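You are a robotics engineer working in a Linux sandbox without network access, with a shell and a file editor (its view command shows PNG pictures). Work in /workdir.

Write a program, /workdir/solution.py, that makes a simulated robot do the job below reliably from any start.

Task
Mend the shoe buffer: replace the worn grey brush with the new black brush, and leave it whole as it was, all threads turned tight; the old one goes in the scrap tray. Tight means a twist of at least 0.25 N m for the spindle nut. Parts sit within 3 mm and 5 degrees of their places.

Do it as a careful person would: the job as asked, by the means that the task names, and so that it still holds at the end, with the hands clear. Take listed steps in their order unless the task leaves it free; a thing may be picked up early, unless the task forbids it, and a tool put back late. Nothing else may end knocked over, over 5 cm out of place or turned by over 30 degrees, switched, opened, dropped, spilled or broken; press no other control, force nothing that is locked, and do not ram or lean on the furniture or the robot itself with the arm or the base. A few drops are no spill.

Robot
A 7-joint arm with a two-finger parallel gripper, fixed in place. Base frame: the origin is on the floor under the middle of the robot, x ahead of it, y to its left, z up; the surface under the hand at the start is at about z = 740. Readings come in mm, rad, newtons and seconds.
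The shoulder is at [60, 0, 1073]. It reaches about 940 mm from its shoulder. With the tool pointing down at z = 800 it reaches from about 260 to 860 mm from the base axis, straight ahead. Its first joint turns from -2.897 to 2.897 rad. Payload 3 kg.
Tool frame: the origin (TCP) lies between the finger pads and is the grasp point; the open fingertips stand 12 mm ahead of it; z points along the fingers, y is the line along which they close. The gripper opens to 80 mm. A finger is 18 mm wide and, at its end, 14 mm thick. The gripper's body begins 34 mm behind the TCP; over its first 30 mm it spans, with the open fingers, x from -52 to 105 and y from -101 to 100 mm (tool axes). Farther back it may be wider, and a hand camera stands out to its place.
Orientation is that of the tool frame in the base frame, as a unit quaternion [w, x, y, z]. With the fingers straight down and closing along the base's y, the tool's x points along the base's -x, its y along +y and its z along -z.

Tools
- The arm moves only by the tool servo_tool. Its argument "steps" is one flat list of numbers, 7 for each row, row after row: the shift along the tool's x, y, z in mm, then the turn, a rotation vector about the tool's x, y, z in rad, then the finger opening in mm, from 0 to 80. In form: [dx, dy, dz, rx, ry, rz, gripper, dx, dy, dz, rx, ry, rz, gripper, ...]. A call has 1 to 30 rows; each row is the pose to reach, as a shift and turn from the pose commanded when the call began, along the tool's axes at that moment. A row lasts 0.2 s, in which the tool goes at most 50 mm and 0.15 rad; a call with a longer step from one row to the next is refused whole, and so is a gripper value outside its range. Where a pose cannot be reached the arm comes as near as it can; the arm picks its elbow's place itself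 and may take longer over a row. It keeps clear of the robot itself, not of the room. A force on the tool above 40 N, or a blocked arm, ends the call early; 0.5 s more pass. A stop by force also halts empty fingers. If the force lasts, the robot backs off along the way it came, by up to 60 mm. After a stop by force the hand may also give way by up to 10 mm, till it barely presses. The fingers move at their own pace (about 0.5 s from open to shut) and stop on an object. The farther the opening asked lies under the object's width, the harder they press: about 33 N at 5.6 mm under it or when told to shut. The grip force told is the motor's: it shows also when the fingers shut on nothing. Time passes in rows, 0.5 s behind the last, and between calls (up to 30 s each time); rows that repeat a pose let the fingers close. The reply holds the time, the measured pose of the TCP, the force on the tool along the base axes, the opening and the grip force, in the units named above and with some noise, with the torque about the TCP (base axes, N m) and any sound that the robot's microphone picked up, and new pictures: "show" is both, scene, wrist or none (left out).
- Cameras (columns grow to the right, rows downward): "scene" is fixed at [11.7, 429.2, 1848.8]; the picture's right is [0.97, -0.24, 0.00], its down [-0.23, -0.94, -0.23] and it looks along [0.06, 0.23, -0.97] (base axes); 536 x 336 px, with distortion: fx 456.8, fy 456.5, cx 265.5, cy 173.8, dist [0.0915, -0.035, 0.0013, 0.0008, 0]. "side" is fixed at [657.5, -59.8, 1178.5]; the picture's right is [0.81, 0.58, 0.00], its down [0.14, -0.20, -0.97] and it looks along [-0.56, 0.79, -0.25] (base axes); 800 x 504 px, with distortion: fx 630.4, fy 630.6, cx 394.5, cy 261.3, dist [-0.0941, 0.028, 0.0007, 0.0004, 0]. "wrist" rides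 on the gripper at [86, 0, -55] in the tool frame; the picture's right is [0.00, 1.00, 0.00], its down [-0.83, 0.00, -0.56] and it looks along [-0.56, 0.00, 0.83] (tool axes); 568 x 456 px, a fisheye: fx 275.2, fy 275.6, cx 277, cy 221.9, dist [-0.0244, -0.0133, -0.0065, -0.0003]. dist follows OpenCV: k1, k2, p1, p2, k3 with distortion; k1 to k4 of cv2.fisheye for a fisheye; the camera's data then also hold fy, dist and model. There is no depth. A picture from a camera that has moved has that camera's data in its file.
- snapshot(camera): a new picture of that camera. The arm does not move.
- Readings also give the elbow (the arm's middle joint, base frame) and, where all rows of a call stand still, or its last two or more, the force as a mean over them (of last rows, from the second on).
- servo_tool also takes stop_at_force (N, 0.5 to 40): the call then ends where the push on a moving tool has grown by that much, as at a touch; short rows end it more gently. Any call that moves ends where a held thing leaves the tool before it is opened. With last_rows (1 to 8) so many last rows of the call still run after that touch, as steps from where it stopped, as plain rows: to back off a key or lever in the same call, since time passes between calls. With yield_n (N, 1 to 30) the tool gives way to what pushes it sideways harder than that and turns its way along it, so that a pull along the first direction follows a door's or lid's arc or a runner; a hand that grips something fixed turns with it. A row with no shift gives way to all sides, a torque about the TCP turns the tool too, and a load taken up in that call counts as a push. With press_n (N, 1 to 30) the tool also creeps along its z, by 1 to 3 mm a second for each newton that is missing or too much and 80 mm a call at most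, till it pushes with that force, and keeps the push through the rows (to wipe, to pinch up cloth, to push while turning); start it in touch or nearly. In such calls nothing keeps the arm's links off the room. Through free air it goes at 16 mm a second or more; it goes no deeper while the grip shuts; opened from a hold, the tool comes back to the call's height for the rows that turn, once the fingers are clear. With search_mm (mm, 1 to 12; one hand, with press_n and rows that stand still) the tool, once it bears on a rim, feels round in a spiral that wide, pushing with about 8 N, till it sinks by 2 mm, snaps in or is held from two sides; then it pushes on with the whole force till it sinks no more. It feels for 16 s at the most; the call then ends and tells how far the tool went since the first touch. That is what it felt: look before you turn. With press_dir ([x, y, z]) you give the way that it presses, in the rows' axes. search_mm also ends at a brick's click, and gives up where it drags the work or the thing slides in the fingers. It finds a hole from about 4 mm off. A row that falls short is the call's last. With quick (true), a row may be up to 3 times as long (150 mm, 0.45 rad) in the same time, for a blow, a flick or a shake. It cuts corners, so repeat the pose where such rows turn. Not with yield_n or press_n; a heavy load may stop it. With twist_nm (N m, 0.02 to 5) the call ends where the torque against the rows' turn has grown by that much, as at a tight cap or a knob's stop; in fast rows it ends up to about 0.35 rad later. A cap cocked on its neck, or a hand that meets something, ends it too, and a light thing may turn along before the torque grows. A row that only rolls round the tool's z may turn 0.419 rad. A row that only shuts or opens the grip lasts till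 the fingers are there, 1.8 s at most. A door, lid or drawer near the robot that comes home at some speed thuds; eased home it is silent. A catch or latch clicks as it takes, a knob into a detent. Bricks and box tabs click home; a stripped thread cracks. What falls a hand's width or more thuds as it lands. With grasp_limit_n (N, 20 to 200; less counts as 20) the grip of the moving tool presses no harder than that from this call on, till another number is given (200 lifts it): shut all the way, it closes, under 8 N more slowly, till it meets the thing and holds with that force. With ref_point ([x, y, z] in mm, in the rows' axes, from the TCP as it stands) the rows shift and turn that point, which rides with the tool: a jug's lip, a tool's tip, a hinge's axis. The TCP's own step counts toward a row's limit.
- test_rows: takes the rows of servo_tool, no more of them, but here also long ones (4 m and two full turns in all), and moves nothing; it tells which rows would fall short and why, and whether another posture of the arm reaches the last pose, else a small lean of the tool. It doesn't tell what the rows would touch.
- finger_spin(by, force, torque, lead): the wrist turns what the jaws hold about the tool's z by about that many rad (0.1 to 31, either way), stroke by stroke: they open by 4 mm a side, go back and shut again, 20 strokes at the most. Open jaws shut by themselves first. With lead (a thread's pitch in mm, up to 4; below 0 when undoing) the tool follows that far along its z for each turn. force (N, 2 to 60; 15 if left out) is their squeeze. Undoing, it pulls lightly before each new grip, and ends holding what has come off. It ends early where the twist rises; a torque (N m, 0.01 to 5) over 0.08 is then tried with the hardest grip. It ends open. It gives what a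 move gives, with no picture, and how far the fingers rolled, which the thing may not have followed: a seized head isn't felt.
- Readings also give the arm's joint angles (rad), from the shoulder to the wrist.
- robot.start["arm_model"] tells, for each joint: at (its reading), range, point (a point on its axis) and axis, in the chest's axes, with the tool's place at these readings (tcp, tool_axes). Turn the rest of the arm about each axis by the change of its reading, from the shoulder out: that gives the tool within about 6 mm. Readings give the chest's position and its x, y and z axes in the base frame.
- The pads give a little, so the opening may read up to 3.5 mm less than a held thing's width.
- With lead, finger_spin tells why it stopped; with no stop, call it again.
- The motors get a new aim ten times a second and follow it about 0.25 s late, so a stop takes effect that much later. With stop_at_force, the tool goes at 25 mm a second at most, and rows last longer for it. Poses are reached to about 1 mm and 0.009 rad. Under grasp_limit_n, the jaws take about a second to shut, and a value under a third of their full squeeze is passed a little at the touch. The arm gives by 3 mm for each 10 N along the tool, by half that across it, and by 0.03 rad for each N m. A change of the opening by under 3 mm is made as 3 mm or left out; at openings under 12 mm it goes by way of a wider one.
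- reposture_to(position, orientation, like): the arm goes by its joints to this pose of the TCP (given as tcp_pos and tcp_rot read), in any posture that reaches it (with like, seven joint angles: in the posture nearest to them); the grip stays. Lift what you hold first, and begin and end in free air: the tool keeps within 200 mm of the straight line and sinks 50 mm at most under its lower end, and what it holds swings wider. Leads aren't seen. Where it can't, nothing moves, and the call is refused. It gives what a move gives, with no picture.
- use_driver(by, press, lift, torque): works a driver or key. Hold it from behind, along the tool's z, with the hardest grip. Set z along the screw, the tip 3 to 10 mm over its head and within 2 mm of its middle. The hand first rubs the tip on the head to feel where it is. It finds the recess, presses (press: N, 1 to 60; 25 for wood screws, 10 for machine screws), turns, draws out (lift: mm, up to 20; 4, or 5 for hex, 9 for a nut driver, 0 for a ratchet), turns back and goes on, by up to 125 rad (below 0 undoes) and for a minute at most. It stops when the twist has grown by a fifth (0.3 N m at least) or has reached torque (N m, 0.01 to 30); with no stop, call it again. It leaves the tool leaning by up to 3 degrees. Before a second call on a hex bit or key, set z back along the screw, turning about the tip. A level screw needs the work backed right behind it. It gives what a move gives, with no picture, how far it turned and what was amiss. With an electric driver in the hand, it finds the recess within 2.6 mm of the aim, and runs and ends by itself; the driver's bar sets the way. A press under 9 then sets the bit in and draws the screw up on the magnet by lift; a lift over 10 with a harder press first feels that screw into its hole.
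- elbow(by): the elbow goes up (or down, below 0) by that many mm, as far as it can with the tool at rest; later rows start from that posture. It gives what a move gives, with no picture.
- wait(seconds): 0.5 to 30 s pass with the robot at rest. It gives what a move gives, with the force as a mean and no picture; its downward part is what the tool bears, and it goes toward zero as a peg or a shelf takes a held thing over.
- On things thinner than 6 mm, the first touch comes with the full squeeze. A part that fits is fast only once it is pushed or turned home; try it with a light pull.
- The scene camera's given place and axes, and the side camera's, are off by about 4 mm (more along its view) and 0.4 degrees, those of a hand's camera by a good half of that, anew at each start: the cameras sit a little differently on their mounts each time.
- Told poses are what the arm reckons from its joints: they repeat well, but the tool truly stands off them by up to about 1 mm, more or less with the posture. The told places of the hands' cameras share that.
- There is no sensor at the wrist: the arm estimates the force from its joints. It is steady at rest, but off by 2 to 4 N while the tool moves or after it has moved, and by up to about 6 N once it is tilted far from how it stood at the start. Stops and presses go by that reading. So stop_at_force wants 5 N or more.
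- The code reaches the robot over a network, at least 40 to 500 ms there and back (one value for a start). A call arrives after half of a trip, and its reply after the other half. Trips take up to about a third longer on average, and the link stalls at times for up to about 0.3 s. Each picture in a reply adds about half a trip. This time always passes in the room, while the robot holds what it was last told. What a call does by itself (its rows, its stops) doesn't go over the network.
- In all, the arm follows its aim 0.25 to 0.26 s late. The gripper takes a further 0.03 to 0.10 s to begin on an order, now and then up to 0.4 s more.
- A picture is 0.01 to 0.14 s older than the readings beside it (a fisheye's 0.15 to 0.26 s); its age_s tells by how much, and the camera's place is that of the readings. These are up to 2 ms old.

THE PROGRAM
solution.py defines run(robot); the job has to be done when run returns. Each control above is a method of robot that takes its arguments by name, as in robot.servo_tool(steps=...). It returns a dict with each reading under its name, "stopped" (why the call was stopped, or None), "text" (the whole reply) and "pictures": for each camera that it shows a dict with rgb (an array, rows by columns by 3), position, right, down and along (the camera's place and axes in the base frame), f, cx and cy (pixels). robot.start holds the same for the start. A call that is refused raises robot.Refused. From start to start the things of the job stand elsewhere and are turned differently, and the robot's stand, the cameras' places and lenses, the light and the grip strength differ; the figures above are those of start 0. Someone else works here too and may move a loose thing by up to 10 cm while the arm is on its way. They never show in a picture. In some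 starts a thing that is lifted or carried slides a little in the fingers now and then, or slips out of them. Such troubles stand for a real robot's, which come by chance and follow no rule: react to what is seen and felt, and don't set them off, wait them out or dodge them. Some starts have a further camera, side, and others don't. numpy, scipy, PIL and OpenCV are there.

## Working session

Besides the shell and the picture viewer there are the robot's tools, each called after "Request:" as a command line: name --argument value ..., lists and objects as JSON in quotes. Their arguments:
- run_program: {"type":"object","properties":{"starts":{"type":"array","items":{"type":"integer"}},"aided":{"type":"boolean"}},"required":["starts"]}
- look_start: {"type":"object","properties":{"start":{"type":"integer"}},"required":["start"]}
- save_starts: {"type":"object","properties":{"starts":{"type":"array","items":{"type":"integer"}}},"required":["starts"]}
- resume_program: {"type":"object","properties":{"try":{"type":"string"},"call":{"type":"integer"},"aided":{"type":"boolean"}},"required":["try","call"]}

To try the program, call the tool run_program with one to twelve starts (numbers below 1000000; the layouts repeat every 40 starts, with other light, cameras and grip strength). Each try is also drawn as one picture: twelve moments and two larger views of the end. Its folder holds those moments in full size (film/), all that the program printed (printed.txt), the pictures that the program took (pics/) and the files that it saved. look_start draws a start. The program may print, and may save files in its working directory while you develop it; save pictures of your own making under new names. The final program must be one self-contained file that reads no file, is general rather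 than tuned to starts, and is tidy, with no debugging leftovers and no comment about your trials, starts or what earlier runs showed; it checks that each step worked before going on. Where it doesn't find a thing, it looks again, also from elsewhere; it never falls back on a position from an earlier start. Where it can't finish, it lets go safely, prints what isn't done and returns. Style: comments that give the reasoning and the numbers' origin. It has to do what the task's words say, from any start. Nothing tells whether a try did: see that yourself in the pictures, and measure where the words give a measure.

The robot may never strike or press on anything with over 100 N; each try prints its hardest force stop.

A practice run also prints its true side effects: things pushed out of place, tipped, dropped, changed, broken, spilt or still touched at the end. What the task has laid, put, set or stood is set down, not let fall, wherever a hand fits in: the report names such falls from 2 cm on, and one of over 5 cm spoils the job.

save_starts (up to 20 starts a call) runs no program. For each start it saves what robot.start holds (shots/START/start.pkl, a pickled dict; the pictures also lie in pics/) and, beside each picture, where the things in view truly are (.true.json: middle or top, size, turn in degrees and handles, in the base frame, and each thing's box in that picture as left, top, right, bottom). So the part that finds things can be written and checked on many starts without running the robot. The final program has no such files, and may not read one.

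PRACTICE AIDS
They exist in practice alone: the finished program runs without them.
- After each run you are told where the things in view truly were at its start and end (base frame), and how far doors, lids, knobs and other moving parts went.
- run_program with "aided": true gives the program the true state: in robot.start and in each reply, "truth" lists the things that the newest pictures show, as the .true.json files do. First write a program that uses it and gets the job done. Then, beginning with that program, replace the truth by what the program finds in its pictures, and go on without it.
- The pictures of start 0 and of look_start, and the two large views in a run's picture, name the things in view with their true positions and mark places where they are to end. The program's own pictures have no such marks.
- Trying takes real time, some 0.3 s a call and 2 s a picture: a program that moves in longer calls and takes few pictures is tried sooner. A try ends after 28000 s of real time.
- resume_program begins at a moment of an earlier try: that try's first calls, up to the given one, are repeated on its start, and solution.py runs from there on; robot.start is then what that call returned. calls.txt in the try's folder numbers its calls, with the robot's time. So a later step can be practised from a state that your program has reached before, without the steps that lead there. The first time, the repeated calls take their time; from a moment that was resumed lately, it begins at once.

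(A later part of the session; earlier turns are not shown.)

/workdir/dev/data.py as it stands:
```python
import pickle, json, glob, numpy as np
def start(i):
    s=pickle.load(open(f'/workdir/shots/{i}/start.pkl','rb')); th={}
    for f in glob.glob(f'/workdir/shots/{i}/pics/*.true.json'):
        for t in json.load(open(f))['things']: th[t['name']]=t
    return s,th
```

```bash
cd /workdir; head -c 28000 src/e_job.py
```

```text
# ---------------------------------------------------------------- the job

TOUCH = 8.0         # N that count as a touch: the force reading drifts by up to 4 N on the move
MOVED = 130.0       # how far round its last place a thing is looked for: it may be moved by 100 mm
TIGHT = 0.5         # N m: twice what the task asks, since the torque reading drifts by some tenths of that
ROUND = np.radians(np.arange(0, 360, 15))
SETBACKS = 15


class Job:
    def __init__(self, robot):
        self.hand, self.arm = Hand(robot), Arm(robot.start)
        self.stack = make_stack()
        self.nut = self.stack[0]
        self.worn, self.fresh = make_brush('worn grey brush', 'grey'), make_brush('black brush', 'black')
        self.parts = (*self.stack, self.worn, self.fresh)
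        self.tray = make_tray()
        self.base = Thing('base', BASE, place='spindle')
        self.fixtures = []
        self.spots = None       # places on the bare table
        self.grip = None        # the held part's pose in the tool frame
        self.tight = False

    # ------------------------------------------------ getting about

    def obstacles(self, but=None):
        return [thing for thing in (*self.fixtures, self.base, self.tray, *self.parts)
                if thing is not but and thing.pose is not None and thing.place not in ('hand', 'lost')]

    def cheapest(self, routes, part=None, grip=None):
        """The index of the best of these routes from the present pose, or None."""
        balls = hand_balls(OPEN)
        if part:
            rim = apply(grip, loop((part.radius,), part.height)[0][::4])
            balls = np.r_[balls, np.c_[rim, np.zeros(len(rim))]]
        costs = self.arm.costs(self.hand.joints, [[self.hand.pose] + route for route in routes],
                               balls, self.obstacles(part))
        return costs.argmin() if np.isfinite(costs.min()) else None

    def go(self, pose):
        """Takes the empty hand to a pose in free air. Returns whether there was a way."""
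        routes = ways(self.hand.pose, pose, TRAVEL)
        best = self.cheapest(routes)
        if best is not None:
            self.hand.travel(*routes[best])
        return best is not None

    def rise(self):
        """Straight up to where the hand and what it holds are over everything."""
        if self.hand.held:
            height = self.hand.pose[2, 3] + CARRY - (self.hand.pose @ self.grip)[2, 3]
        else:
            height = TRAVEL
            if self.hand.opening < OPEN:
                self.hand.open()
        if self.hand.pose[2, 3] < height - 3:
            self.hand.travel(at_height(self.hand.pose, height), step=12)

    def go_home(self, direction):
        """To a plain posture with the elbow up, in front of and over everything in that direction."""
        home = hand_pose(SHOULDER + 480 * heading(direction), TABLE + 360, direction + np.pi)
        self.hand.travel(at_height(self.hand.pose, max(self.hand.pose[2, 3], TABLE + 250)))
        self.hand.travel(hand_pose(home[:2, 3], home[2, 3], azimuth_of(self.hand.pose), tilt_of(self.hand.pose)))
        self.hand.reposture(home, [float(direction), -0.2, 0, 2.2, 0, 1.1, 0])

    # ------------------------------------------------ looking

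    def lookouts(self, direction):
        """Pictures of the whole table, from the wrist and from above, with the arm in different places."""
        for turn in (0, -0.7, 0.7):
            self.go_home(np.clip(direction + turn, -1.8, 1.8))
            yield self.hand.look()
            yield self.hand.look_from_above()

    def look(self):
        """A wrist picture; loose things that it shows in a new place are noted there."""
        picture = self.hand.look()
        for thing in self.obstacles():
            if thing.place == 'table' and thing.rings and has_left(picture, thing):
                pose = locate(picture, thing, thing.xy, MOVED)
                thing.pose = thing.pose if pose is None else pose
        return picture

    def look_at(self, xy):
        """A picture of that place from 300 mm above, with nothing in the way; None where the arm can't get there."""
        direction = bearing(xy)
        reach = np.clip(norm(xy - SHOULDER) - 100, 400, 700)
        pose = hand_pose(SHOULDER + reach * heading(direction), TABLE + 320, direction + np.pi)
        if not self.go(pose):
            self.go_home(direction)
            if not self.go(pose):
                return None
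        return self.hand.look()

    def find_buffer(self, scene):
        """A picture of the buffer from above, and its place to about 10 mm."""
        for picture in chain([scene], self.lookouts(0.5)):
            for score, xy in sightings(picture, WHOLE_BUFFER, SHOULDER, 900, ground=None):
                overview = self.look_at(xy) if score > 0.35 else None
                if overview:
                    score, xy = sightings(overview, WHOLE_BUFFER, xy, MOVED, ground=None)[0]
                    if score > 0.45:
                        return overview, xy
        raise Stuck('the buffer was not found')

    def survey(self, scene):
        """Measures the buffer and the wrist camera, and finds the leaflet, the free table and the loose things."""
        overview, xy = self.find_buffer(scene)
        away = bearing(xy)
        # The wrist can turn from a quarter turn one way to half a turn the other way of facing the robot.
        round_trip = [hand_pose(xy, TRAVEL, away + quarters * QUARTER) for quarters in (1, 2, 3, 4)]
        pictures = [overview]
        for pose in round_trip:
            self.hand.travel(pose)
            pictures.append(self.hand.look())
        buffer, self.hand.mount, share = calibrate(pictures, standing(xy, TABLE))
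        if share < 0.74:
            raise Setback('the buffer could not be measured')
        pictures = [scene] + [picture.remounted(self.hand.mount) for picture in pictures]
        if buffer[:2, 1] @ heading(away) < 0:
            buffer = buffer @ frame(turn=np.pi * UP)
        self.base.pose = buffer
        for part in (*self.stack, self.worn):
            part.pose, part.place = buffer @ frame(part.seat * UP), 'spindle'
        self.fixtures = [*ROBOT, locate_leaflet(pictures, buffer)]
        self.spots = bare_spots(pictures, self.base.xy)
        for thing in (self.fresh, self.tray):
            poses = (locate(picture, thing, self.base.xy, 450) for picture in pictures[1:])
            thing.pose = next((pose for pose in poses if pose is not None), None)
            if thing.pose is None:
                self.search(thing)

    def search(self, thing):
        """Looks for a thing on the spindle, and then all over the table."""
        if thing.place == 'lost' and self.go(hand_pose(self.base.xy, TRAVEL + 30, bearing(self.base.xy) + np.pi)):
            pose = locate_on_spindle(self.hand.look(), thing, self.base.pose)
            if pose is not None:
                thing.pose, thing.place = pose, 'spindle'
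                return
        for picture in self.lookouts(bearing(self.base.xy)):
            for score, xy in sightings(picture, thing, self.base.xy, 600):
                close = self.look_at(xy) if score > 0.35 else None
                pose = close and locate(close, thing, xy, 60)
                if pose is not None:
                    thing.pose, thing.place = pose, 'table'
                    return
        raise Stuck(f'the {thing.name} was not found')

    def relocate(self, part):
        """Looks at a part that the hand is over. Returns how far it is from where it was thought to be."""
        picture = self.look()
        if part.place == 'spindle':
            height = None if part is self.nut else (part.pose - self.base.pose)[2, 3]
            pose = locate_on_spindle(picture, part, self.base.pose, height)
        else:
            pose = locate(picture, part, part.xy, MOVED)
        if pose is None:
            part.place = 'lost'
            raise Setback(f'the {part.name} is not where it was')
        part.pose = pose

    def measure_grip(self):
        """Sees how the held part lies in the fingers. Returns whether it could."""
        picture = self.look()
        pose = locate_held(picture, self.hand.held, self.hand.pose @ self.grip)
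        if pose is not None:
            self.grip = inv(self.hand.pose) @ pose
        return pose is not None

    # ------------------------------------------------ taking

    def seats(self, part):
        """The poses that a part may have in its seat: four for a square hole, any for the nut."""
        turns = ROUND[::2] if part is self.nut else ROUND[::6]
        return self.base.pose @ frame(part.seat * UP, np.outer(turns, UP))

    def plan_grip(self, part, goal):
        """The best grip's azimuth and tilt, and the route to it; None if there is none from this posture."""
        options = [(part.tilt, part.tilt and goal == 'spindle')] if 'spindle' in (part.place, goal) else []
        if part.place != 'spindle':
            # A grip that can't take the part to the spindle can still move it to a better place.
            options += [(tilt, False) for tilt in (0, TILT / 2, TILT)]
        for tilt, onward in options:
            routes, azimuths = [], []
            for azimuth in ROUND:
                hold = grip_pose(part, azimuth, tilt)
                grip, height = inv(hold) @ part.pose, CARRY + (hold - part.pose)[2, 3]
                # A leaning hand has few ways to stand at the spindle, so its grip must suit one of them.
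                sequels = [[]]
                if onward:
                    sequels = [way for seat in self.seats(part) for way in ways(hold, seat @ inv(grip), height)]
                for route in ways(self.hand.pose, hold, height):
                    routes += [route + sequel for sequel in sequels]
                    azimuths += [azimuth] * len(sequels)
            best = self.cheapest(routes, part, grip)
            if best is not None:
                return azimuths[best], tilt, routes[best]
        return None

    def approach(self, part, goal):
        """Brings the open hand round the part, unless the part turns out to be elsewhere."""
        plan = self.plan_grip(part, goal)
        if plan is None:
            self.go_home(bearing(part.xy))
            plan = self.plan_grip(part, goal)
        if plan is None:
            raise Stuck(f'the arm has no way to grip the {part.name}')
        azimuth, tilt, route = plan
        planned = part.pose
        self.hand.travel(*route[:3])
        self.relocate(part)
        if norm((part.pose - planned)[:3, 3]) > 15:
            raise Setback(f'the {part.name} has been moved')
        self.close_in(part, azimuth, tilt)

    def close_in(self, part, azimuth, tilt):
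        """Takes a last look from 45 mm above the grip and feels down to it."""
        expected = part.pose
        above = frame(45 * UP) @ grip_pose(part, azimuth, tilt)
        if self.hand.pose[2, 3] > above[2, 3] + 5:
            self.hand.settle(at_height(above, self.hand.pose[2, 3]), 1.5)
        self.hand.travel(above, step=15)
        self.relocate(part)
        if norm((part.pose - expected)[:2, 3]) > 8:
            raise Setback(f'the {part.name} has been moved')
        hold = grip_pose(part, azimuth, tilt)
        if self.hand.feel(hold, 5, TOUCH) and self.hand.pose[2, 3] > hold[2, 3] + 5:
            raise Setback(f'the fingers met something over the {part.name}')
        self.hand.settle(hold, 1.0)

    def take(self, part, goal):
        self.approach(part, goal)
        if part is self.nut and part.place == 'spindle':
            self.unscrew()
        else:
            self.hand.shut()
        if not GRIPS[0] < self.hand.width < GRIPS[1]:
            raise Setback(f'the fingers shut to {self.hand.width} mm, which is not the {part.name}')
        self.grip = inv(self.hand.pose) @ part.pose
        self.hand.held, part.place = part, 'hand'
        self.rise()

    def unscrew(self):
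        """Turns the nut till it is off its thread and held. It has 6 turns, and a call makes 2 to 3."""
        self.tight = False
        for _ in range(7):
            grip = inv(self.hand.pose) @ self.nut.pose
            if 'come off' in self.hand.spin(by=-31, force=30, torque=1.5, lead=-PITCH):
                self.nut.pose = self.hand.pose @ grip
                self.hand.shut()
                return
            # Each call leaves the hand a little off the axis.
            self.close_in(self.nut, azimuth_of(self.hand.pose), 0)
        raise Stuck('the spindle nut does not come off')

    # ------------------------------------------------ putting

    def parking(self, part):
        """The free spots of the table for the part, the best first.

        The fingers need 45 mm beside it. A leaning hand is low for 140 mm behind them, so that much is
        better left round the things that need one, and round the tray.
        """
        reach = norm(self.spots - SHOULDER, axis=1)
        free = (reach > 540) & (reach < 760) if part.tilt else (reach > 400) & (reach < 720)
        drawback = norm(self.spots - self.hand.pose[:2, 3], axis=1)
        for thing in self.obstacles():
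            gap = thing.distance(np.c_[self.spots, np.full(len(self.spots), TABLE + 2)]) - part.radius
            free &= gap > 45
            if part.tilt or thing.tilt or thing is self.tray:
                drawback += 3 * np.maximum(140 - gap, 0)
        return self.spots[free][np.argsort(drawback[free])]

    def carry(self, targets):
        """Carries the held part to right over the best of these poses. Returns that one, or None."""
        height = CARRY + (self.hand.pose - self.hand.pose @ self.grip)[2, 3]
        routes = [route for target in targets for route in ways(self.hand.pose, target @ inv(self.grip), height)]
        best = self.cheapest(routes, self.hand.held, self.grip)
        if best is None:
            return None
        self.hand.travel(*routes[best][:3])
        return targets[best // 2]

    def set_down(self, target):
        """Lowers the held part till it stands at the target, and lets go."""
        part = self.hand.held
        self.hand.travel(frame(45 * UP) @ target @ inv(self.grip), step=20)
        self.measure_grip()
        target = standing(target[:2, 3], target[2, 3], yaw_of(self.hand.pose @ self.grip))
        self.hand.feel(frame(-UP) @ target @ inv(self.grip), 5, TOUCH)
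        pose = self.hand.pose @ self.grip
        if pose[2, 3] > target[2, 3] + 7:
            raise Setback(f'something is in the way under the {part.name}')
        self.hand.open()
        part.pose, part.place = at_height(pose, target[2, 3]), 'table'
        self.rise()

    def park(self):
        part = self.hand.held
        spots = self.parking(part)
        for first in range(0, len(spots), 8):
            target = self.carry([standing(xy, TABLE, yaw) for xy in spots[first:first + 8] for yaw in ROUND[::2]])
            if target is not None:
                self.set_down(target)
                return self.relocate(part)
        raise Stuck(f'there is no place to put the {part.name} down')

    def scrap(self):
        """Lays the held brush in the middle of the tray. Returns whether the arm had a way there."""
        target = self.carry([standing(self.tray.xy, TABLE + TRAY_FLOOR, yaw) for yaw in ROUND])
        if target is None:
            return False
        self.set_down(target)
        picture = self.hand.look()
        tray = locate(picture, self.tray, self.tray.xy, MOVED)
        brush = locate(picture, self.worn, self.worn.xy, MOVED, TABLE + TRAY_FLOOR, None)
        if tray is None or brush is None:
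            self.worn.place = 'lost'
            raise Setback('the worn brush is not seen in the tray')
        self.tray.pose, self.worn.pose = tray, brush
        # The tray's inside leaves the brush 12 mm each way.
        if np.abs((inv(tray) @ brush)[:2, 3]).max() < 20:
            self.worn.place = 'tray'
        return True

    def sits_well(self, part):
        """Whether the held part lies so that the hand's body will pass the spindle."""
        pose = self.hand.pose @ self.grip
        meant = grip_pose(replace(part, pose=np.eye(4)), 0, part.tilt)
        slide = (inv(pose) @ self.hand.pose)[:3, 3] - frame(turn=(azimuth_of(inv(pose) @ self.hand.pose)) * UP)[:3, :3] @ meant[:3, 3]
        swing = np.arccos(np.clip(self.grip[:3, 2] @ meant[2, :3], -1, 1))
        return norm(slide[:2]) < 3 and abs(slide[2]) < 5 and swing < 0.1

    def slide_on(self, seat):
        """Lowers the held part from just over the stud. Returns whether it got down to the seat."""
        part, hold = self.hand.held, seat @ inv(self.grip)
        # The nut rests on the thread's start, about half way up the stud.
        end = STUD_TOP - 4 if part is self.nut else part.seat + 4

        def foot():
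            return part.seat + (self.hand.pose - hold)[2, 3]

        line = frame((STUD_TOP + 4 - part.seat) * UP) @ hold
        self.hand.settle(line, 0.5)
        for _ in range(3):
            # Slowly past the stud's tip and the square's shoulder, where it may catch.
            for height, step in ((max(SQUARE_TOP - 6, part.seat), 2), (part.seat - 1, 5)):
                if foot() > height + 1 and self.hand.feel(at_height(line, hold[2, 3] + height - part.seat), step, TOUCH):
                    break
            if foot() < end:
                return True
            caught = foot()
            self.hand.press_down(TOUCH, search_mm=3)
            if foot() > caught - 4:
                return False
            line = self.hand.pose
        return foot() < end

    def mount(self):
        """Puts the held part on the spindle. Returns whether its grip and the arm allowed that."""
        part = self.hand.held
        seat = self.carry(self.seats(part)) if self.sits_well(part) else None
        if seat is None:
            return False
        # The hole takes 3 degrees either way; more than that is made up by trying to both sides.
        for twist in (0, 0, 0.04, -0.04):
            if not (self.measure_grip() and self.sits_well(part)):
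                return False
            if self.slide_on(seat @ frame(turn=twist * UP)):
                break
            self.rise()
        else:
            return False
        part.pose, part.place = self.hand.pose @ self.grip if part is self.nut else seat, 'spindle'
        if part is self.nut:
            self.tighten()
        else:
            self.hand.open()
            self.rise()
            self.relocate(part)
        return True

    def tighten(self):
        """Runs the nut down its thread till the torque is reached, and sees that it lies on the plate."""
        self.hand.held = None
        for _ in range(7):
            if 'torque asked for' in self.hand.spin(by=31, force=20, torque=TIGHT, lead=PITCH):
                self.rise()
                self.relocate(self.nut)
                self.tight = True
                return
            self.close_in(self.nut, azimuth_of(self.hand.pose), 0)
        raise Setback('the spindle nut does not get tight')

    # ------------------------------------------------ the order of work

    def seated(self, part):
        return (part.place == 'spindle' and abs((part.pose - self.base.pose)[2, 3] - part.seat) < 2.5
                and (part is not self.nut or self.tight))

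    def next_move(self):
        """The part that has to move next and where to; None when all is done."""
        if self.worn.place == 'spindle':
            for part in self.stack:
                if part.place != 'table':
                    return part, 'table'
        if self.worn.place != 'tray':
            return self.worn, 'tray'
        for part in (self.fresh, *self.stack[::-1]):
            if not self.seated(part):
                return part, 'spindle'
        return None

    def step(self):
        """Moves one part. Since it starts from where the parts are, it is also the way out of a setback."""
        self.rise()
        for part in self.parts:
            if part.place == 'lost':
                return self.search(part)
        part, goal = self.next_move()
        if not self.hand.held:
            self.take(part, goal)
        seen = self.measure_grip()
        if goal == 'table':
            self.park()
        elif not (seen and (self.scrap() if goal == 'tray' else self.mount())):
            self.park()
            raise Setback(f'the {part.name} needs another grip')

    def work(self, scene):
        setbacks = 0
        while self.spots is None or self.next_move():
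            try:
                self.survey(scene) if self.spots is None else self.step()
            except (Setback, self.hand.robot.Refused) as setback:
                print(f'Setback: {setback}')
                setbacks += 1
                if setbacks > SETBACKS:
                    raise Stuck('too much went wrong') from setback

    def withdraw(self):
        """Puts down what is still held and takes the hand well clear."""
        self.rise()
        if self.hand.held:
            self.park()
        self.hand.travel(at_height(self.hand.pose, max(self.hand.pose[2, 3], TABLE + 280)))


def run(robot):
    job = Job(robot)
    try:
        job.work(Picture(robot.start['pictures']['scene']))
        print('Done: the black brush is on, the nut is tight and the worn brush is in the tray.')
    except Stuck as reason:
        print(f'Not done: {reason}.')
    job.withdraw()
```

```bash
cd /workdir; cat dev/base.py dev/wrap.py dev/make.sh dev/sub.py; ls runs | tail -20; cat runs/016_start1/trace.txt | head -150
```

```text
import sys,pickle,time,glob; sys.path.insert(0,'/workdir/dev')
exec(''.join(open(f).read() for f in sorted(glob.glob('/workdir/src/[a-e]_*.py'))))
exec(open('/workdir/dev/t1.py').read().split("if __name__")[0].split('\n',2)[2])
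from data import start
def load(k,run='012'):
    log=pickle.load(open(f'runs/{run}_start{k}/log.pkl','rb')); T={t['name']:t for t in log[0][1]['truth']}
    return log,T
def views(log,mount=np.eye(4)): return [Picture(r['pictures']['wrist'],mount,toolpose(r),r['gripper_width']) for t,r in log if t=='v']
class Run:
    def __init__(s,name):
        s.dir=glob.glob(f'/workdir/runs/{name}*')[0] if '_' not in name else f'/workdir/runs/{name}'; d=pickle.load(open(s.dir+'/log.pkl','rb')); s.start=d['start']; s.log={n:(w,r,j) for n,w,r,j in d['log']}
    def shot(s,n,cam='wrist'):
        r=s.start if n==0 else s.log[n][1]
        files=sorted(glob.glob(f'{s.dir}/pics/*_{cam}.png'),key=lambda f:int(f.split('/')[-1].split('_')[0]))
        order=[0]+[k for k,(w,q,j) in s.log.items() if cam in q['pictures']]
        return dict(r['pictures'][cam],rgb=cv2.imread(files[order.index(n)])[...,::-1].copy())
    def pic(s,n):
        w,r,j=s.log[n]
        if 'wrist' not in r['pictures']: return Picture(s.shot(n,'scene'))
        return Picture(s.shot(n),j['mount'],toolpose(r),r['gripper_width'])
    def truth(s,n,name): return next((t for t in s.log[n][1].get('truth',[]) if t['name']==name),None)
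    def looks(s): return [n for n,(w,r,j) in s.log.items() if r['pictures']]
nut,plate,disc,spacer=make_stack(); worn=make_brush('worn grey brush','grey'); fresh=make_brush('black brush','black'); tray=make_tray()
THING={t.name:t for t in (nut,plate,disc,spacer,worn,fresh,tray)}
def rebuild(R,n):
    class F: start=R.start
    job=Job(F); w,r,j=R.log[n]; job.hand.note(r); job.hand.mount=j['mount']; job.base.pose=j['base']; job.grip=j['grip']
    for t in (*job.parts,job.tray):
        t.pose,t.place=j['poses'][t.name]
        if t.name==j['held']: job.hand.held=t
    ns=[k for k in R.looks() if R.log[k][0].startswith('survey') and 'search' not in R.log[k][0]][-5:]
    pics=[Picture(R.shot(0,'scene'))]+[Picture(R.shot(k),j['mount'],toolpose(R.log[k][1]),80) for k in ns]
    job.fixtures=[*ROBOT,locate_leaflet(pics,job.base.pose)]; job.spots=bare_spots(pics,job.base.xy); job.pics=pics
    return job
def overlay(job,p):
    im=p.lens['rgb'].copy()
    for q in p.project(np.c_[job.spots,np.full(len(job.spots),740)]): cv2.circle(im,tuple(q.round().astype(int)),1,(255,0,0),-1)
    cv2.polylines(im,[p.project(apply(job.fixtures[-1].pose,np.array([[-207,-151,0],[207,-151,0],[207,151,0],[-207,151,0.]]))).round().astype(np.int32)],True,(255,0,255),2)
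    return im

# ======== development tracing
import sys, pickle, time, traceback
np.set_printoptions(precision=1, suppress=True, linewidth=200)
_run = run
def run(robot):
    out = open('trace.txt', 'w'); log = []; state = dict(n=0, truth={}, job=None); t00 = time.process_time()
    def say(*a): print(*a, file=out); out.flush()
    def callers():
        f = sys._getframe(2); names = []
        while f:
            if f.f_code.co_name not in ('call', 'run', 'work', 'step', 'follow', 'stand', 'wrapped', '<module>', '<genexpr>') and f.f_globals is globals(): names.append(f.f_code.co_name)
            f = f.f_back
        return '.'.join(names[::-1])
    def strip(r):
        r = dict(r); r['pictures'] = {k: {a: b for a, b in p.items() if a != 'rgb'} for k, p in r.get('pictures', {}).items()}; return r
    class Proxy:
        start = robot.start; Refused = robot.Refused
        def __getattr__(s, name):
            def call(**kw):
                r = getattr(robot, name)(**kw); state['n'] += 1; who = callers()
                job = state['job']
                log.append((state['n'], who, strip(r), job and dict(mount=job.hand.mount, grip=job.grip, held=job.hand.held and job.hand.held.name, base=job.base.pose, poses={t.name: (t.pose, t.place) for t in (*job.parts, job.tray)})))
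                for t in r.get('truth', []): state['truth'][t['name']] = (state['n'], t)
                if 'tcp_pos' in r:
                    w, x, y, z = r['tcp_rot']; P = frame(r['tcp_pos'], Rotation.from_quat([x, y, z, w]).as_rotvec())
                    extra = r['text'].split('chest axes')[1].split('\n', 1)[1:]
                    extra = ' '.join(l for l in ''.join(extra).split('\n') if l and not l.startswith('mean force') and 'picture' not in l)
                    say(f"{state['n']:3d} {r['clock']:5.1f} {who}", P[:3, 3], 'az %.0f t %.1f' % (np.degrees(azimuth_of(P)), np.degrees(tilt_of(P))), 'F', np.array(r['contact_force']), 'w', r['gripper_width'], '|', (r['stopped'] or '')[:60], extra[:200])
                return r
            return call
    def err(thing, pose):
        n, t = state['truth'].get(thing.name, state['truth'].get('scrap') if 'tray' in thing.name else None) or (None, None)
        if n != state['n'] or 'centre' not in t: return ''
        return f"err {apply(pose, np.array([[0, 0, thing.height / 2]]))[0] - t['centre']} yaw {wrap(np.degrees(yaw_of(pose)) - t['yaw'], 90):.1f} true tilt {t['tilt']}"
    def trace(name):
        f = globals()[name]
        def wrapped(picture, thing, *a, **k):
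            pose = f(picture, thing, *a, **k)
            if pose is None: say('      ', name, thing.name, None)
            else: say('      ', name, thing.name, pose[:3, 3], 'lean %.1f' % np.degrees(lean_of(pose)), 'share %.2f' % fit(picture, thing, pose, [.1, .1, .1, .001, .001, .001])[1], *(['in tool', (inv(picture.tool) @ pose)[:3, 3]] if 'held' in name else []), err(thing, pose))
            return pose
        globals()[name] = wrapped
    for name in ('locate', 'locate_on_spindle', 'locate_held'): trace(name)
    cal = globals()['calibrate']
    def wrapped(*a):
        b, m, s = cal(*a); say('       calibrate', b[:3, 3], 'yaw %.1f' % np.degrees(yaw_of(b)), m[:3, 3], 'share %.2f' % s, err(make_stack()[0], b @ frame((0, 0, 156)))); return b, m, s
    globals()['calibrate'] = wrapped
    costs = Arm.costs
    def wrapped(*a):
        t = time.process_time(); c = costs(*a); say('       plan', len(c), 'feasible', np.isfinite(c).sum(), 'best %.2f' % c.min(), '%.1fs' % (time.process_time() - t)); return c
    Arm.costs = wrapped
    init = Job.__init__
    def wrapped(self, r): init(self, r); state['job'] = self
    Job.__init__ = wrapped
    sinit = Setback.__init__
    Setback.__init__ = lambda self, *a: (say('  SETBACK', *a), Exception.__init__(self, *a))[1]
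    try:
        _run(Proxy())
    except Exception:
        say(traceback.format_exc()); print(traceback.format_exc()[-600:])
    finally:
        say('cpu %.0f s' % (time.process_time() - t00))
        pickle.dump(dict(start=strip(robot.start), log=log), open('log.pkl', 'wb'))
#!/bin/bash
cd /workdir
python - "$@" <<'P'
import glob,sys
s='\n\n'.join(open(f).read().rstrip('\n')+'\n' for f in sorted(glob.glob('src/[a-e]_*.py')))
if 'final' not in sys.argv: s+=open('dev/wrap.py').read()
open('solution.py','w').write(s); compile(s,'solution.py','exec')
P
def sub(f,a,b):
    f='/workdir/src/'+{'a':'a_shapes','b':'b_vision','c':'c_things','d':'d_arm','e':'e_job'}[f]+'.py'
    s=open(f).read(); assert s.count(a)==1,(f,s.count(a),a); open(f,'w').write(s.replace(a,b))
def between(f,a,b,new):
    f='/workdir/src/'+{'a':'a_shapes','b':'b_vision','c':'c_things','d':'d_arm','e':'e_job'}[f]+'.py'
    s=open(f).read(); assert s.count(a)==1,(f,a); i=s.index(a); j=s.index(b,i+1) if b else len(s); open(f,'w').write(s[:i]+new+s[j:])
012_start20
012_start5
013_start0
014_start0
014_start1
014_start2
014_start3
014_start4
014_start5
014_start6
014_start7
015_start0
016_start0
016_start1
016_start2
016_start3
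016_start4
016_start5
016_start6
016_start7
       plan 2 feasible 1 best 0.10 0.1s
  1   3.5 survey.find_buffer.look_at.go.travel [ 554.5  186.5 1060.1] az -160 t -0.1 F [-0.3  0.3  0.1] w 69.9 |  
  2   4.3 survey.find_buffer.look_at.look [ 554.4  186.5 1060. ] az -160 t -0.2 F [-0.2  0.   0.2] w 69.9 |  
  3   8.1 survey.travel [641.  229.6 944.4] az 112 t -0.0 F [ 0.  -0.7  0.1] w 69.9 |  
  4   8.9 survey.look [640.9 229.5 944.6] az 112 t -0.0 F [ 0.1 -0.7  0. ] w 69.9 |  
  5  12.5 survey.travel [640.6 230.3 945.3] az -159 t 0.0 F [0.1 0.2 0.3] w 69.9 |  
  6  13.3 survey.look [640.6 230.3 945.4] az -159 t 0.0 F [0.1 0.2 0.4] w 69.9 |  
  7  17.0 survey.travel [640.9 229.9 945. ] az -68 t 0.2 F [1.  0.8 0.3] w 69.9 |  
  8  17.7 survey.look [640.8 230.  945. ] az -68 t 0.2 F [1.  0.9 0.3] w 69.9 |  
  9  21.4 survey.travel [641.6 230.3 944.9] az 21 t 0.0 F [ 1.  -0.6  0. ] w 69.9 |  
 10  22.2 survey.look [641.6 230.3 945. ] az 21 t 0.0 F [ 1.1 -0.6  0. ] w 69.9 |  
       calibrate [640.1 230.5 740.1] yaw 89.8 [-1.2  0.1 -4. ] share 0.85 err [0.1 0.5 0.1] yaw -0.2 true tilt 0
       locate black brush [722.6 110.1 740. ] lean 0.0 share 0.96 err [0.6 0.1 0. ] yaw -0.3 true tilt 0
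       locate scrap tray [564.8  41.7 740.1] lean 0.0 share 0.61 err [-0.2  1.7  0.1] yaw -0.0 true tilt 0
       plan 48 feasible 23 best 0.02 0.2s
 11  28.0 take.approach.travel [639.7 230.2 945.3] az 15 t 0.1 F [ 1.2  0.3 -0.1] w 69.9 |  
 12  28.8 take.approach.relocate.look.look [639.7 230.3 945.4] az 15 t 0.1 F [ 1.2  0.2 -0.1] w 69.9 |  
       locate_on_spindle spindle nut [640.1 230.4 896.1] lean 0.0 share 0.77 err [0.1 0.4 0.1] yaw -0.2 true tilt 0
 13  30.0 take.approach.close_in.travel [640.  230.8 955.1] az 15 t 0.1 F [ 1.6 -0.3 -0.6] w 69.9 |  
 14  30.8 take.approach.close_in.relocate.look.look [640.  230.7 955.1] az 15 t 0.1 F [ 1.6 -0.2 -0.5] w 69.9 |  
       locate_on_spindle spindle nut [640.1 230.3 896.2] lean 0.0 share 0.82 err [0.1 0.3 0.2] yaw -0.2 true tilt 0
 15  33.6 take.approach.close_in.feel [640.2 229.6 910.3] az 15 t 0.1 F [0.2 0.4 0.1] w 69.9 |  
 16 108.6 take.unscrew.spin [640.4 228.9 914.1] az 66 t 0.7 F [ 0.5  0.3 -0.4] w 55.2 |  fingers rolled: -16.581 strokes: 6
 17 110.0 take.unscrew.close_in.travel [640.3 230.6 954.9] az 66 t 0.2 F [ 0.1 -0.7  0. ] w 55.2 |  
 18 110.8 take.unscrew.close_in.relocate.look.look [640.3 230.6 954.8] az 66 t 0.2 F [ 0.2 -0.7  0.1] w 55.2 |  
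       locate_on_spindle spindle nut [640.1 231.4 900.5] lean 0.0 share 0.81 err [0.1 1.4 1.5] yaw 38.8 true tilt 0
 19 113.5 take.unscrew.close_in.feel [639.7 231.  915.2] az 66 t -0.3 F [0.8 0.  1. ] w 55.2 |  
 20 188.4 take.unscrew.spin [640.6 229.8 918.6] az 67 t 0.3 F [ 0.2 -0.4 -0.2] w 55.2 |  fingers rolled: -15.708 strokes: 6
 21 189.8 take.unscrew.close_in.travel [639.9 231.4 959.3] az 67 t 0.1 F [ 0.5 -0.6 -0.7] w 55.2 |  
 22 190.6 take.unscrew.close_in.relocate.look.look [639.9 231.4 959.1] az 67 t 0.1 F [ 0.5 -0.6 -0.6] w 55.2 |  
       locate_on_spindle spindle nut [640.3 231.3 903.7] lean 0.0 share 0.79 err [0.3 1.3 1.7] yaw 37.8 true tilt 0
 23 193.4 take.unscrew.close_in.feel [640.2 230.9 918.1] az 67 t 0.1 F [0.5 0.2 0.8] w 55.2 |  
 24 224.3 take.unscrew.spin [640.3 228.5 924.4] az 66 t 0.4 F [ 0.8  0.8 -0.7] w 36.3 | it has come off its thread and is still held fingers rolled: -6.283 strokes: 3 stopped: it has come off its thread and is still held
 25 225.7 take.unscrew.shut [640.2 228.5 924.3] az 66 t 0.4 F [ 0.8  0.7 -0.6] w 36.3 |  
 26 226.8 take.rise.travel [640.6 228.3 946.7] az 66 t 0.4 F [ 0.4  0.2 -1.1] w 36.3 |  
 27 227.6 measure_grip.look.look [640.5 228.4 946.6] az 66 t 0.4 F [ 0.3  0.2 -1.1] w 36.3 |  
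       locate_held spindle nut [638.6 226.8 928.9] lean 3.2 share 0.74 in tool [-2.4 -1.2 17.6] err [-1.2 -2.7 -2.1] yaw 42.8 true tilt 0
       plan 192 feasible 87 best 0.18 0.3s
 28 230.7 park.carry.travel [550.2 411.1 949.7] az 62 t 3.6 F [ 1.1 -0.7  1. ] w 36.3 |  
 29 233.1 park.set_down.travel [552.3 411.  802.8] az 62 t 3.6 F [ 0.1 -1.9 -0.2] w 36.3 |  
 30 233.9 park.set_down.measure_grip.look.look [552.3 411.  803. ] az 62 t 3.6 F [ 0.2 -1.9 -0.2] w 36.3 |  
       locate_held spindle nut [550.9 410.3 785.1] lean 0.2 share 0.73 in tool [-2.4 -1.  17.8] err [-1.1 -1.7 -1.9] yaw 6.6 true tilt 3
 31 237.2 park.set_down.feel [551.5 411.1 756.8] az 62 t 3.3 F [ 0.5 -0.2  0.3] w 36.3 |  
 32 238.6 park.set_down.open [551.4 411.2 756.8] az 62 t 3.3 F [ 0.2 -0.1  0.5] w 70.3 |  
 33 242.6 park.set_down.rise.travel [550.2 410.8 945.3] az 62 t 3.3 F [ 0.9  0.9 -1.1] w 70.3 |  
 34 243.4 park.relocate.look.look [550.2 410.7 945. ] az 62 t 3.3 F [ 0.9  0.9 -1.2] w 70.3 |  
       locate spindle nut [550.5 413.2 740. ] lean 0.0 share 0.92 err [ 0.5  1.2 -0. ] yaw -4.5 true tilt 0
       plan 48 feasible 23 best 0.19 0.1s
 35 248.3 take.approach.travel [640.7 231.  945. ] az -60 t -0.1 F [0.2 0.7 0.1] w 70.3 |  
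 36 249.1 take.approach.relocate.look.look [640.6 231.1 945. ] az -60 t -0.0 F [0.3 0.6 0. ] w 70.3 |  
       locate_on_spindle clamp plate [640.  230.7 886.1] lean 0.0 share 0.86 err [0.  0.7 0.1] yaw -0.2 true tilt 0
 37 250.3 take.approach.close_in.travel [639.7 229.7 944.9] az -60 t -0.2 F [ 0.9  0.3 -0.5] w 70.3 |  
 38 251.1 take.approach.close_in.relocate.look.look [639.8 229.8 944.9] az -60 t -0.2 F [ 0.9  0.3 -0.4] w 70.3 |  
       locate_on_spindle clamp plate [639.9 230.5 886.2] lean 0.0 share 0.85 err [-0.1  0.6  0.2] yaw -0.2 true tilt 0
 39 254.1 take.approach.close_in.feel [641.  231.  899.6] az -60 t 0.3 F [0.2 0.2 0.7] w 70.3 |  
 40 255.1 take.approach.close_in.settle.travel [639.4 230.8 899.6] az -60 t 0.3 F [1.3 0.1 0.5] w 70.3 |  
 41 256.7 take.shut [639.6 230.7 899.5] az -60 t -0.2 F [ 1.6  0.4 -0.7] w 44.6 |  
 42 258.2 take.rise.travel [639.2 230.1 945.5] az -60 t -0.2 F [ 0.7  0.9 -0.6] w 44.6 |  
 43 259.0 measure_grip.look.look [639.2 230.2 945.4] az -60 t -0.2 F [ 0.8  1.  -0.6] w 44.6 |  
       locate_held clamp plate [639.1 229.6 932.2] lean 0.0 share 0.83 in tool [ 0.5  0.4 13.2] err [0.1 0.6 0.2] yaw 0.8 true tilt 0
       plan 192 feasible 86 best 0.13 0.5s
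 44 262.5 park.carry.travel [460.5 381.9 944.3] az -31 t -0.3 F [ 0.1  0.2 -0.2] w 44.6 |  
 45 264.9 park.set_down.travel [460.1 380.4 798.7] az -31 t -0.0 F [ 0.9  0.3 -0.1] w 44.6 |  
 46 265.7 park.set_down.measure_grip.look.look [460.  380.4 798.8] az -31 t -0.0 F [ 0.9  0.2 -0.1] w 44.6 |  
       locate_held clamp plate [460.7 380.4 785.7] lean 0.5 share 0.82 in tool [ 0.6 -0.5 13.1] err [-0.3  0.5  0.7] yaw 0.8 true tilt 1
 47 269.3 park.set_down.feel [459.5 379.8 753.3] az -31 t -0.3 F [-0.1  0.5  1.4] w 44.6 | stopped in row 11: the force on the tool changed by as much  stopped in row 11: the force on the tool changed by as much as was asked; the commanded pose now lies on the row's line, as far along as the tool got
 48 270.7 park.set_down.open [459.6 379.8 753.2] az -31 t -0.3 F [0.2 0.6 1.1] w 69.5 |  
 49 274.7 park.set_down.rise.travel [459.5 380.  944.9] az -31 t -0.3 F [ 0.9 -0.6  0. ] w 69.5 |  
 50 275.5 park.relocate.look.look [459.5 379.8 944.9] az -31 t -0.3 F [ 0.8 -0.6 -0.1] w 69.5 |  
       locate clamp plate [460.3 380.5 739.8] lean 0.0 share 0.91 err [ 0.3  1.5 -0.2] yaw 0.2 true tilt 0
       plan 48 feasible 23 best 0.08 0.3s
 51 278.6 take.approach.travel [640.3 229.2 963.9] az -45 t -0.2 F [-1.1  0.5  1.2] w 69.5 |  
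 52 279.4 take.approach.relocate.look.look [640.  229.5 963.9] az -45 t -0.2 F [-1.   0.4  1.3] w 69.5 |  
       locate_on_spindle polishing disc [640.  230.6 856.1] lean 0.0 share 0.88 err [0.  0.6 0.1] yaw -0.2 true tilt 0
 53 281.0 take.approach.close_in.travel [639.9 231.  931.9] az -45 t 0.1 F [0.8 0.4 1.2] w 69.5 |  
 54 281.8 take.approach.close_in.relocate.look.look [640.  230.9 932.1] az -45 t 0.1 F [0.9 0.3 1.2] w 69.5 |  
       locate_on_spindle polishing disc [640.  230.7 856.2] lean 0.0 share 0.80 err [0.  0.7 0.2] yaw -0.2 true tilt 0
 55 284.6 take.approach.close_in.feel [640.4 230.6 888. ] az -45 t 0.1 F [ 0.  -0.1  0.5] w 69.5 |  
 56 286.4 take.shut [640.3 230.5 888.2] az -45 t 0.1 F [-1.   0.6  1. ] w 35.1 |  
 57 288.6 take.rise.travel [640.6 230.8 963.4] az -45 t 0.1 F [ 1.2 -0.1 -1. ] w 35.2 |  
 58 289.4 measure_grip.look.look [640.5 230.9 963.2] az -45 t 0.1 F [ 1.3 -0.1 -0.8] w 35.2 |  
       locate_held polishing disc [640.2 231.3 931.5] lean 0.0 share 0.86 in tool [-0.5 -0.  31.7] err [0.2 0.3 0.5] yaw -0.4 true tilt 0
       plan 192 feasible 79 best 0.12 0.6s
 59 294.1 park.carry.travel [519.6 530.1 963.6] az -15 t -0.2 F [ 0.3 -0.6 -0.4] w 35.2 |  
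 60 296.4 park.set_down.travel [521.3 530.5 817.1] az -15 t 0.2 F [ 0.4  0.2 -0.3] w 35.2 |  
 61 297.2 park.set_down.measure_grip.look.look [521.4 530.4 817.3] az -15 t 0.2 F [ 0.3  0.2 -0.3] w 35.2 |  
       locate_held polishing disc [521.5 531.2 785.4] lean 0.2 share 0.83 in tool [-0.3 -0.8 31.9] err [0.4 0.2 0.4] yaw 0.0 true tilt 0
 62 300.8 park.set_down.feel [520.  530.2 771.9] az -15 t 0.3 F [1.7 0.8 3.7] w 35.4 |  
 63 302.1 park.set_down.open [519.5 529.7 770.5] az -15 t 0.1 F [ 1.5 -1.1  0.5] w 70.3 |  
 64 305.9 park.set_down.rise.travel [519.1 529.9 945.3] az -15 t 0.2 F [-0.5 -0.7 -0.2] w 70.3 |  
 65 306.7 park.relocate.look.look [519.2 529.8 945. ] az -15 t 0.0 F [-0.4 -0.8 -0.5] w 70.3 |  
       locate polishing disc [520.  530.3 739.9] lean 0.0 share 0.93 err [ 1.   1.3 -0.1] yaw 0.2 true tilt 0
       plan 48 feasible 30 best 0.16 0.2s
 66 310.2 take.approach.travel [641.  233.3 950. ] az -60 t 45.1 F [-1.6  0.6 -0.1] w 70.3 |  
 67 311.0 take.approach.relocate.look.look [640.8 233.5 949.8] az -60 t 45.1 F [-1.6  0.6 -0.1] w 70.3 |  
       locate_on_spindle spindle spacer [640.1 231.2 840.1] lean 0.0 share 0.73 err [0.1 1.2 0.1] yaw -0.2 true tilt 0
 68 312.2 take.approach.close_in.settle.travel [638.8 233.2 950.1] az -60 t 45.1 F [-1.7 -0.1  0.1] w 70.3 |  
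 69 313.8 take.approach.close_in.travel [638.5 233.7 901.1] az -60 t 45.1 F [-2.1 -0.2  0.6] w 70.3 |  
 70 314.6 take.approach.close_in.relocate.look.look [638.5 233.6 901.2] az -61 t 45.1 F [-2.1 -0.2  0.6] w 70.3 |  
       locate_on_spindle spindle spacer [639.9 230.7 840.1] lean 0.0 share 0.69 err [-0.1  0.7  0.1] yaw -0.2 true tilt 0
 71 317.4 take.approach.close_in.feel [639.1 232.9 856.4] az -60 t 44.7 F [-1.4  0.1  0.2] w 70.3 |  
 72 318.9 take.shut [639.  233.  856.1] az -60 t 44.8 F [-1.3  0.4 -0.1] w 30.8 |  
 73 321.3 take.rise.travel [639.3 233.2 948.5] az -60 t 45.0 F [-1.   0.7 -0.3] w 30.8 |  
 74 322.1 measure_grip.look.look [639.3 233.3 948.4] az -60 t 45.0 F [-0.9  0.7 -0.3] w 30.8 |  
       locate_held spindle spacer [640.2 231.3 932.3] lean 0.2 share 0.97 in tool [-9.8  0.3 12.9] err [-0.8  0.3  0.3] yaw 0.0 true tilt 0
       plan 192 feasible 80 best 0.12 0.6s
 75 326.6 park.carry.travel [ 701.5 -157.4  947.9] az -90 t 44.7 F [-0.2  0.4  1.3] w 30.8 |  
 76 328.9 park.set_down.travel [ 700.3 -157.7  801.1] az -90 t 44.7 F [-1.4  0.8 -0.4] w 30.8 |  
 77 329.7 park.set_down.measure_grip.look.look [ 700.2 -157.8  801.3] az -90 t 44.7 F [-1.2  0.8 -0.4] w 30.8 |  
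       locate_held spindle spacer [ 699.5 -160.3  785.5] lean 0.3 share 0.99 in tool [-9.3  0.8 13. ] err [-0.5 -0.3  0.5] yaw 0.1 true tilt 0
 78 333.1 park.set_down.feel [ 701.5 -157.7  755.8] az -90 t 45.0 F [-1.5  1.4  4.2] w 30.8 |  
 79 335.1 park.set_down.open [ 701.4 -157.5  755.9] az -90 t 45.0 F [-1.1  1.4  0.1] w 69.8 |  
 80 339.1 park.set_down.rise.travel [ 700.  -157.3  943.8] az -90 t 45.0 F [-0.3  1.6  1. ] w 69.8 |  
 81 339.9 park.relocate.look.look [ 700.  -157.3  943.6] az -90 t 45.0 F [-0.4  1.5  0.8] w 69.8 |  
       locate spindle spacer [ 701.2 -159.7  740. ] lean 0.0 share 1.00 err [-0.8  0.3  0. ] yaw 0.0 true tilt 0
       plan 48 feasible 26 best 0.11 0.3s
 82 343.9 take.approach.travel [640.  233.3 972.2] az -60 t 45.3 F [-0.9 -0.3 -0.7] w 69.8 |  
 83 344.6 take.approach.relocate.look.look [640.1 233.2 972. ] az -60 t 45.3 F [-0.7 -0.3 -0.7] w 69.8 |  
       locate_on_spindle worn grey brush [639.3 230.6 802.1] lean 0.0 share 0.69 err [-0.7  0.6  0.1] yaw -0.2 true tilt 0
 84 345.9 take.approach.close_in.settle.travel [638.3 233.  971.9] az -60 t 45.1 F [-0.8  0.1 -0.8] w 69.8 |  
 85 347.9 take.approach.close_in.travel [637.5 233.1 887.7] az -60 t 44.7 F [-1.  -0.3  1.3] w 69.8 |  
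 86 348.7 take.approach.close_in.relocate.look.look [637.5 233.  887.8] az -60 t 44.6 F [-1.1 -0.2  1.4] w 69.8 |  
       locate_on_spindle worn grey brush [639.4 230.7 802.1] lean 0.0 share 0.74 err [-0.6  0.7  0.1] yaw -0.2 true tilt 0
 87 351.7 take.approach.close_in.feel [637.8 233.1 842.2] az -60 t 45.3 F [-0.9  0.7  1.1] w 69.8 |  
 88 353.3 take.shut [637.8 233.  842.1] az -60 t 45.3 F [-1.1  0.8  0.9] w 35.0 |  
 89 356.3 take.rise.travel [638.5 232.2 971.9] az -60 t 45.4 F [-1.2  0.8 -1.3] w 35.0 |  
 90 357.1 measure_grip.look.look [638.5 232.2 971.9] az -60 t 45.4 F [-1.3  0.7 -1.2] w 35.0 |  
       locate_held worn grey brush [639.9 229.8 931.9] lean 0.1 share 0.89 in tool [-26.6   0.2  30.1] err [-0.2  0.8 -0.1] yaw 0.4 true tilt 0
       plan 48 feasible 20 best 0.13 0.3s
 91 360.3 scrap.carry.travel [564.3  44.7 971.4] az -75 t 44.8 F [-1.   1.5 -0.8] w 35.0 |  
 92 362.8 scrap.set_down.travel [564.5  43.3 829.2] az -75 t 45.6 F [-1.5  0.2 -0.3] w 35.0 |  
 93 363.6 scrap.set_down.measure_grip.look.look [564.5  43.5 828.9] az -75 t 45.8 F [-2.6  0.7  0.1] w 35.0 |  
       locate_held worn grey brush [564.8  40.5 788.9] lean 0.4 share 0.89 in tool [-26.5   0.5  30.1] err [-0.2  0.6 -0.1] yaw -0.6 true tilt 1
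 94 367.2 scrap.set_down.feel [564.1  44.6 784.2] az -75 t 45.3 F [-1.   0.   2.5] w 35.0 |  
 95 368.6 scrap.set_down.open [564.2  44.8 783. ] az -75 t 45.3 F [-1.2  0.8  0.6] w 69.9 |  
 96 372.1 scrap.set_down.rise.travel [563.5  43.8 945.3] az -75 t 45.3 F [-1.9  1.5  0.7] w 69.9 |  
 97 372.9 scrap.look [563.5  43.8 945.2] az -75 t 45.3 F [-1.9  1.3  0.8] w 69.9 |  
       locate scrap tray [564.4  41.1 740.3] lean 0.0 share 0.72 err [-0.6  1.1  0.3] yaw 0.1 true tilt 0
       locate worn grey brush [565.2  41.9 743.9] lean 0.0 share 0.97 err [-0.8  0.9 -0.1] yaw -0.6 true tilt 0
       plan 384 feasible 21 best 0.67 1.3s
 98 380.6 take.approach.travel [683.   91.6 973. ] az 127 t 45.2 F [ 1.3 -0.2 -0.2] w 69.9 |  
 99 382.9 take.approach.travel [721.3 107.7 972.5] az 75 t 44.9 F [ 0.7 -1.7 -0.5] w 69.9 |  
100 383.7 take.approach.relocate.look.look [721.4 107.5 972.3] az 75 t 44.9 F [ 0.9 -1.7 -0.6] w 69.9 |  
       locate black brush [722.8 109.1 740.1] lean 0.0 share 0.95 err [ 0.8 -0.9  0.1] yaw -0.4 true tilt 0
101 386.9 take.approach.close_in.travel [722.9 107.2 825.4] az 75 t 44.9 F [ 1.  -1.3  0.4] w 69.9 |  
102 387.7 take.approach.close_in.relocate.look.look [722.9 107.4 825.6] az 75 t 44.9 F [ 1.  -1.3  0.4] w 69.9 |  
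       locate black brush [722.3 108.9 740. ] lean 0.0 share 0.98 err [ 0.3 -1.1  0. ] yaw -0.4 true tilt 0
103 390.9 take.approach.close_in.feel [721.5 107.  780.6] az 75 t 45.4 F [ 1.3 -1.3 -0.2] w 69.9 |  
104 392.5 take.shut [721.8 107.3 779.9] az 75 t 45.4 F [ 1.1 -1.2  0.4] w 35.4 |  
105 396.4 take.rise.travel [720.6 106.9 972. ] az 75 t 45.4 F [ 1.6 -0.5 -1.9] w 35.4 |  
```

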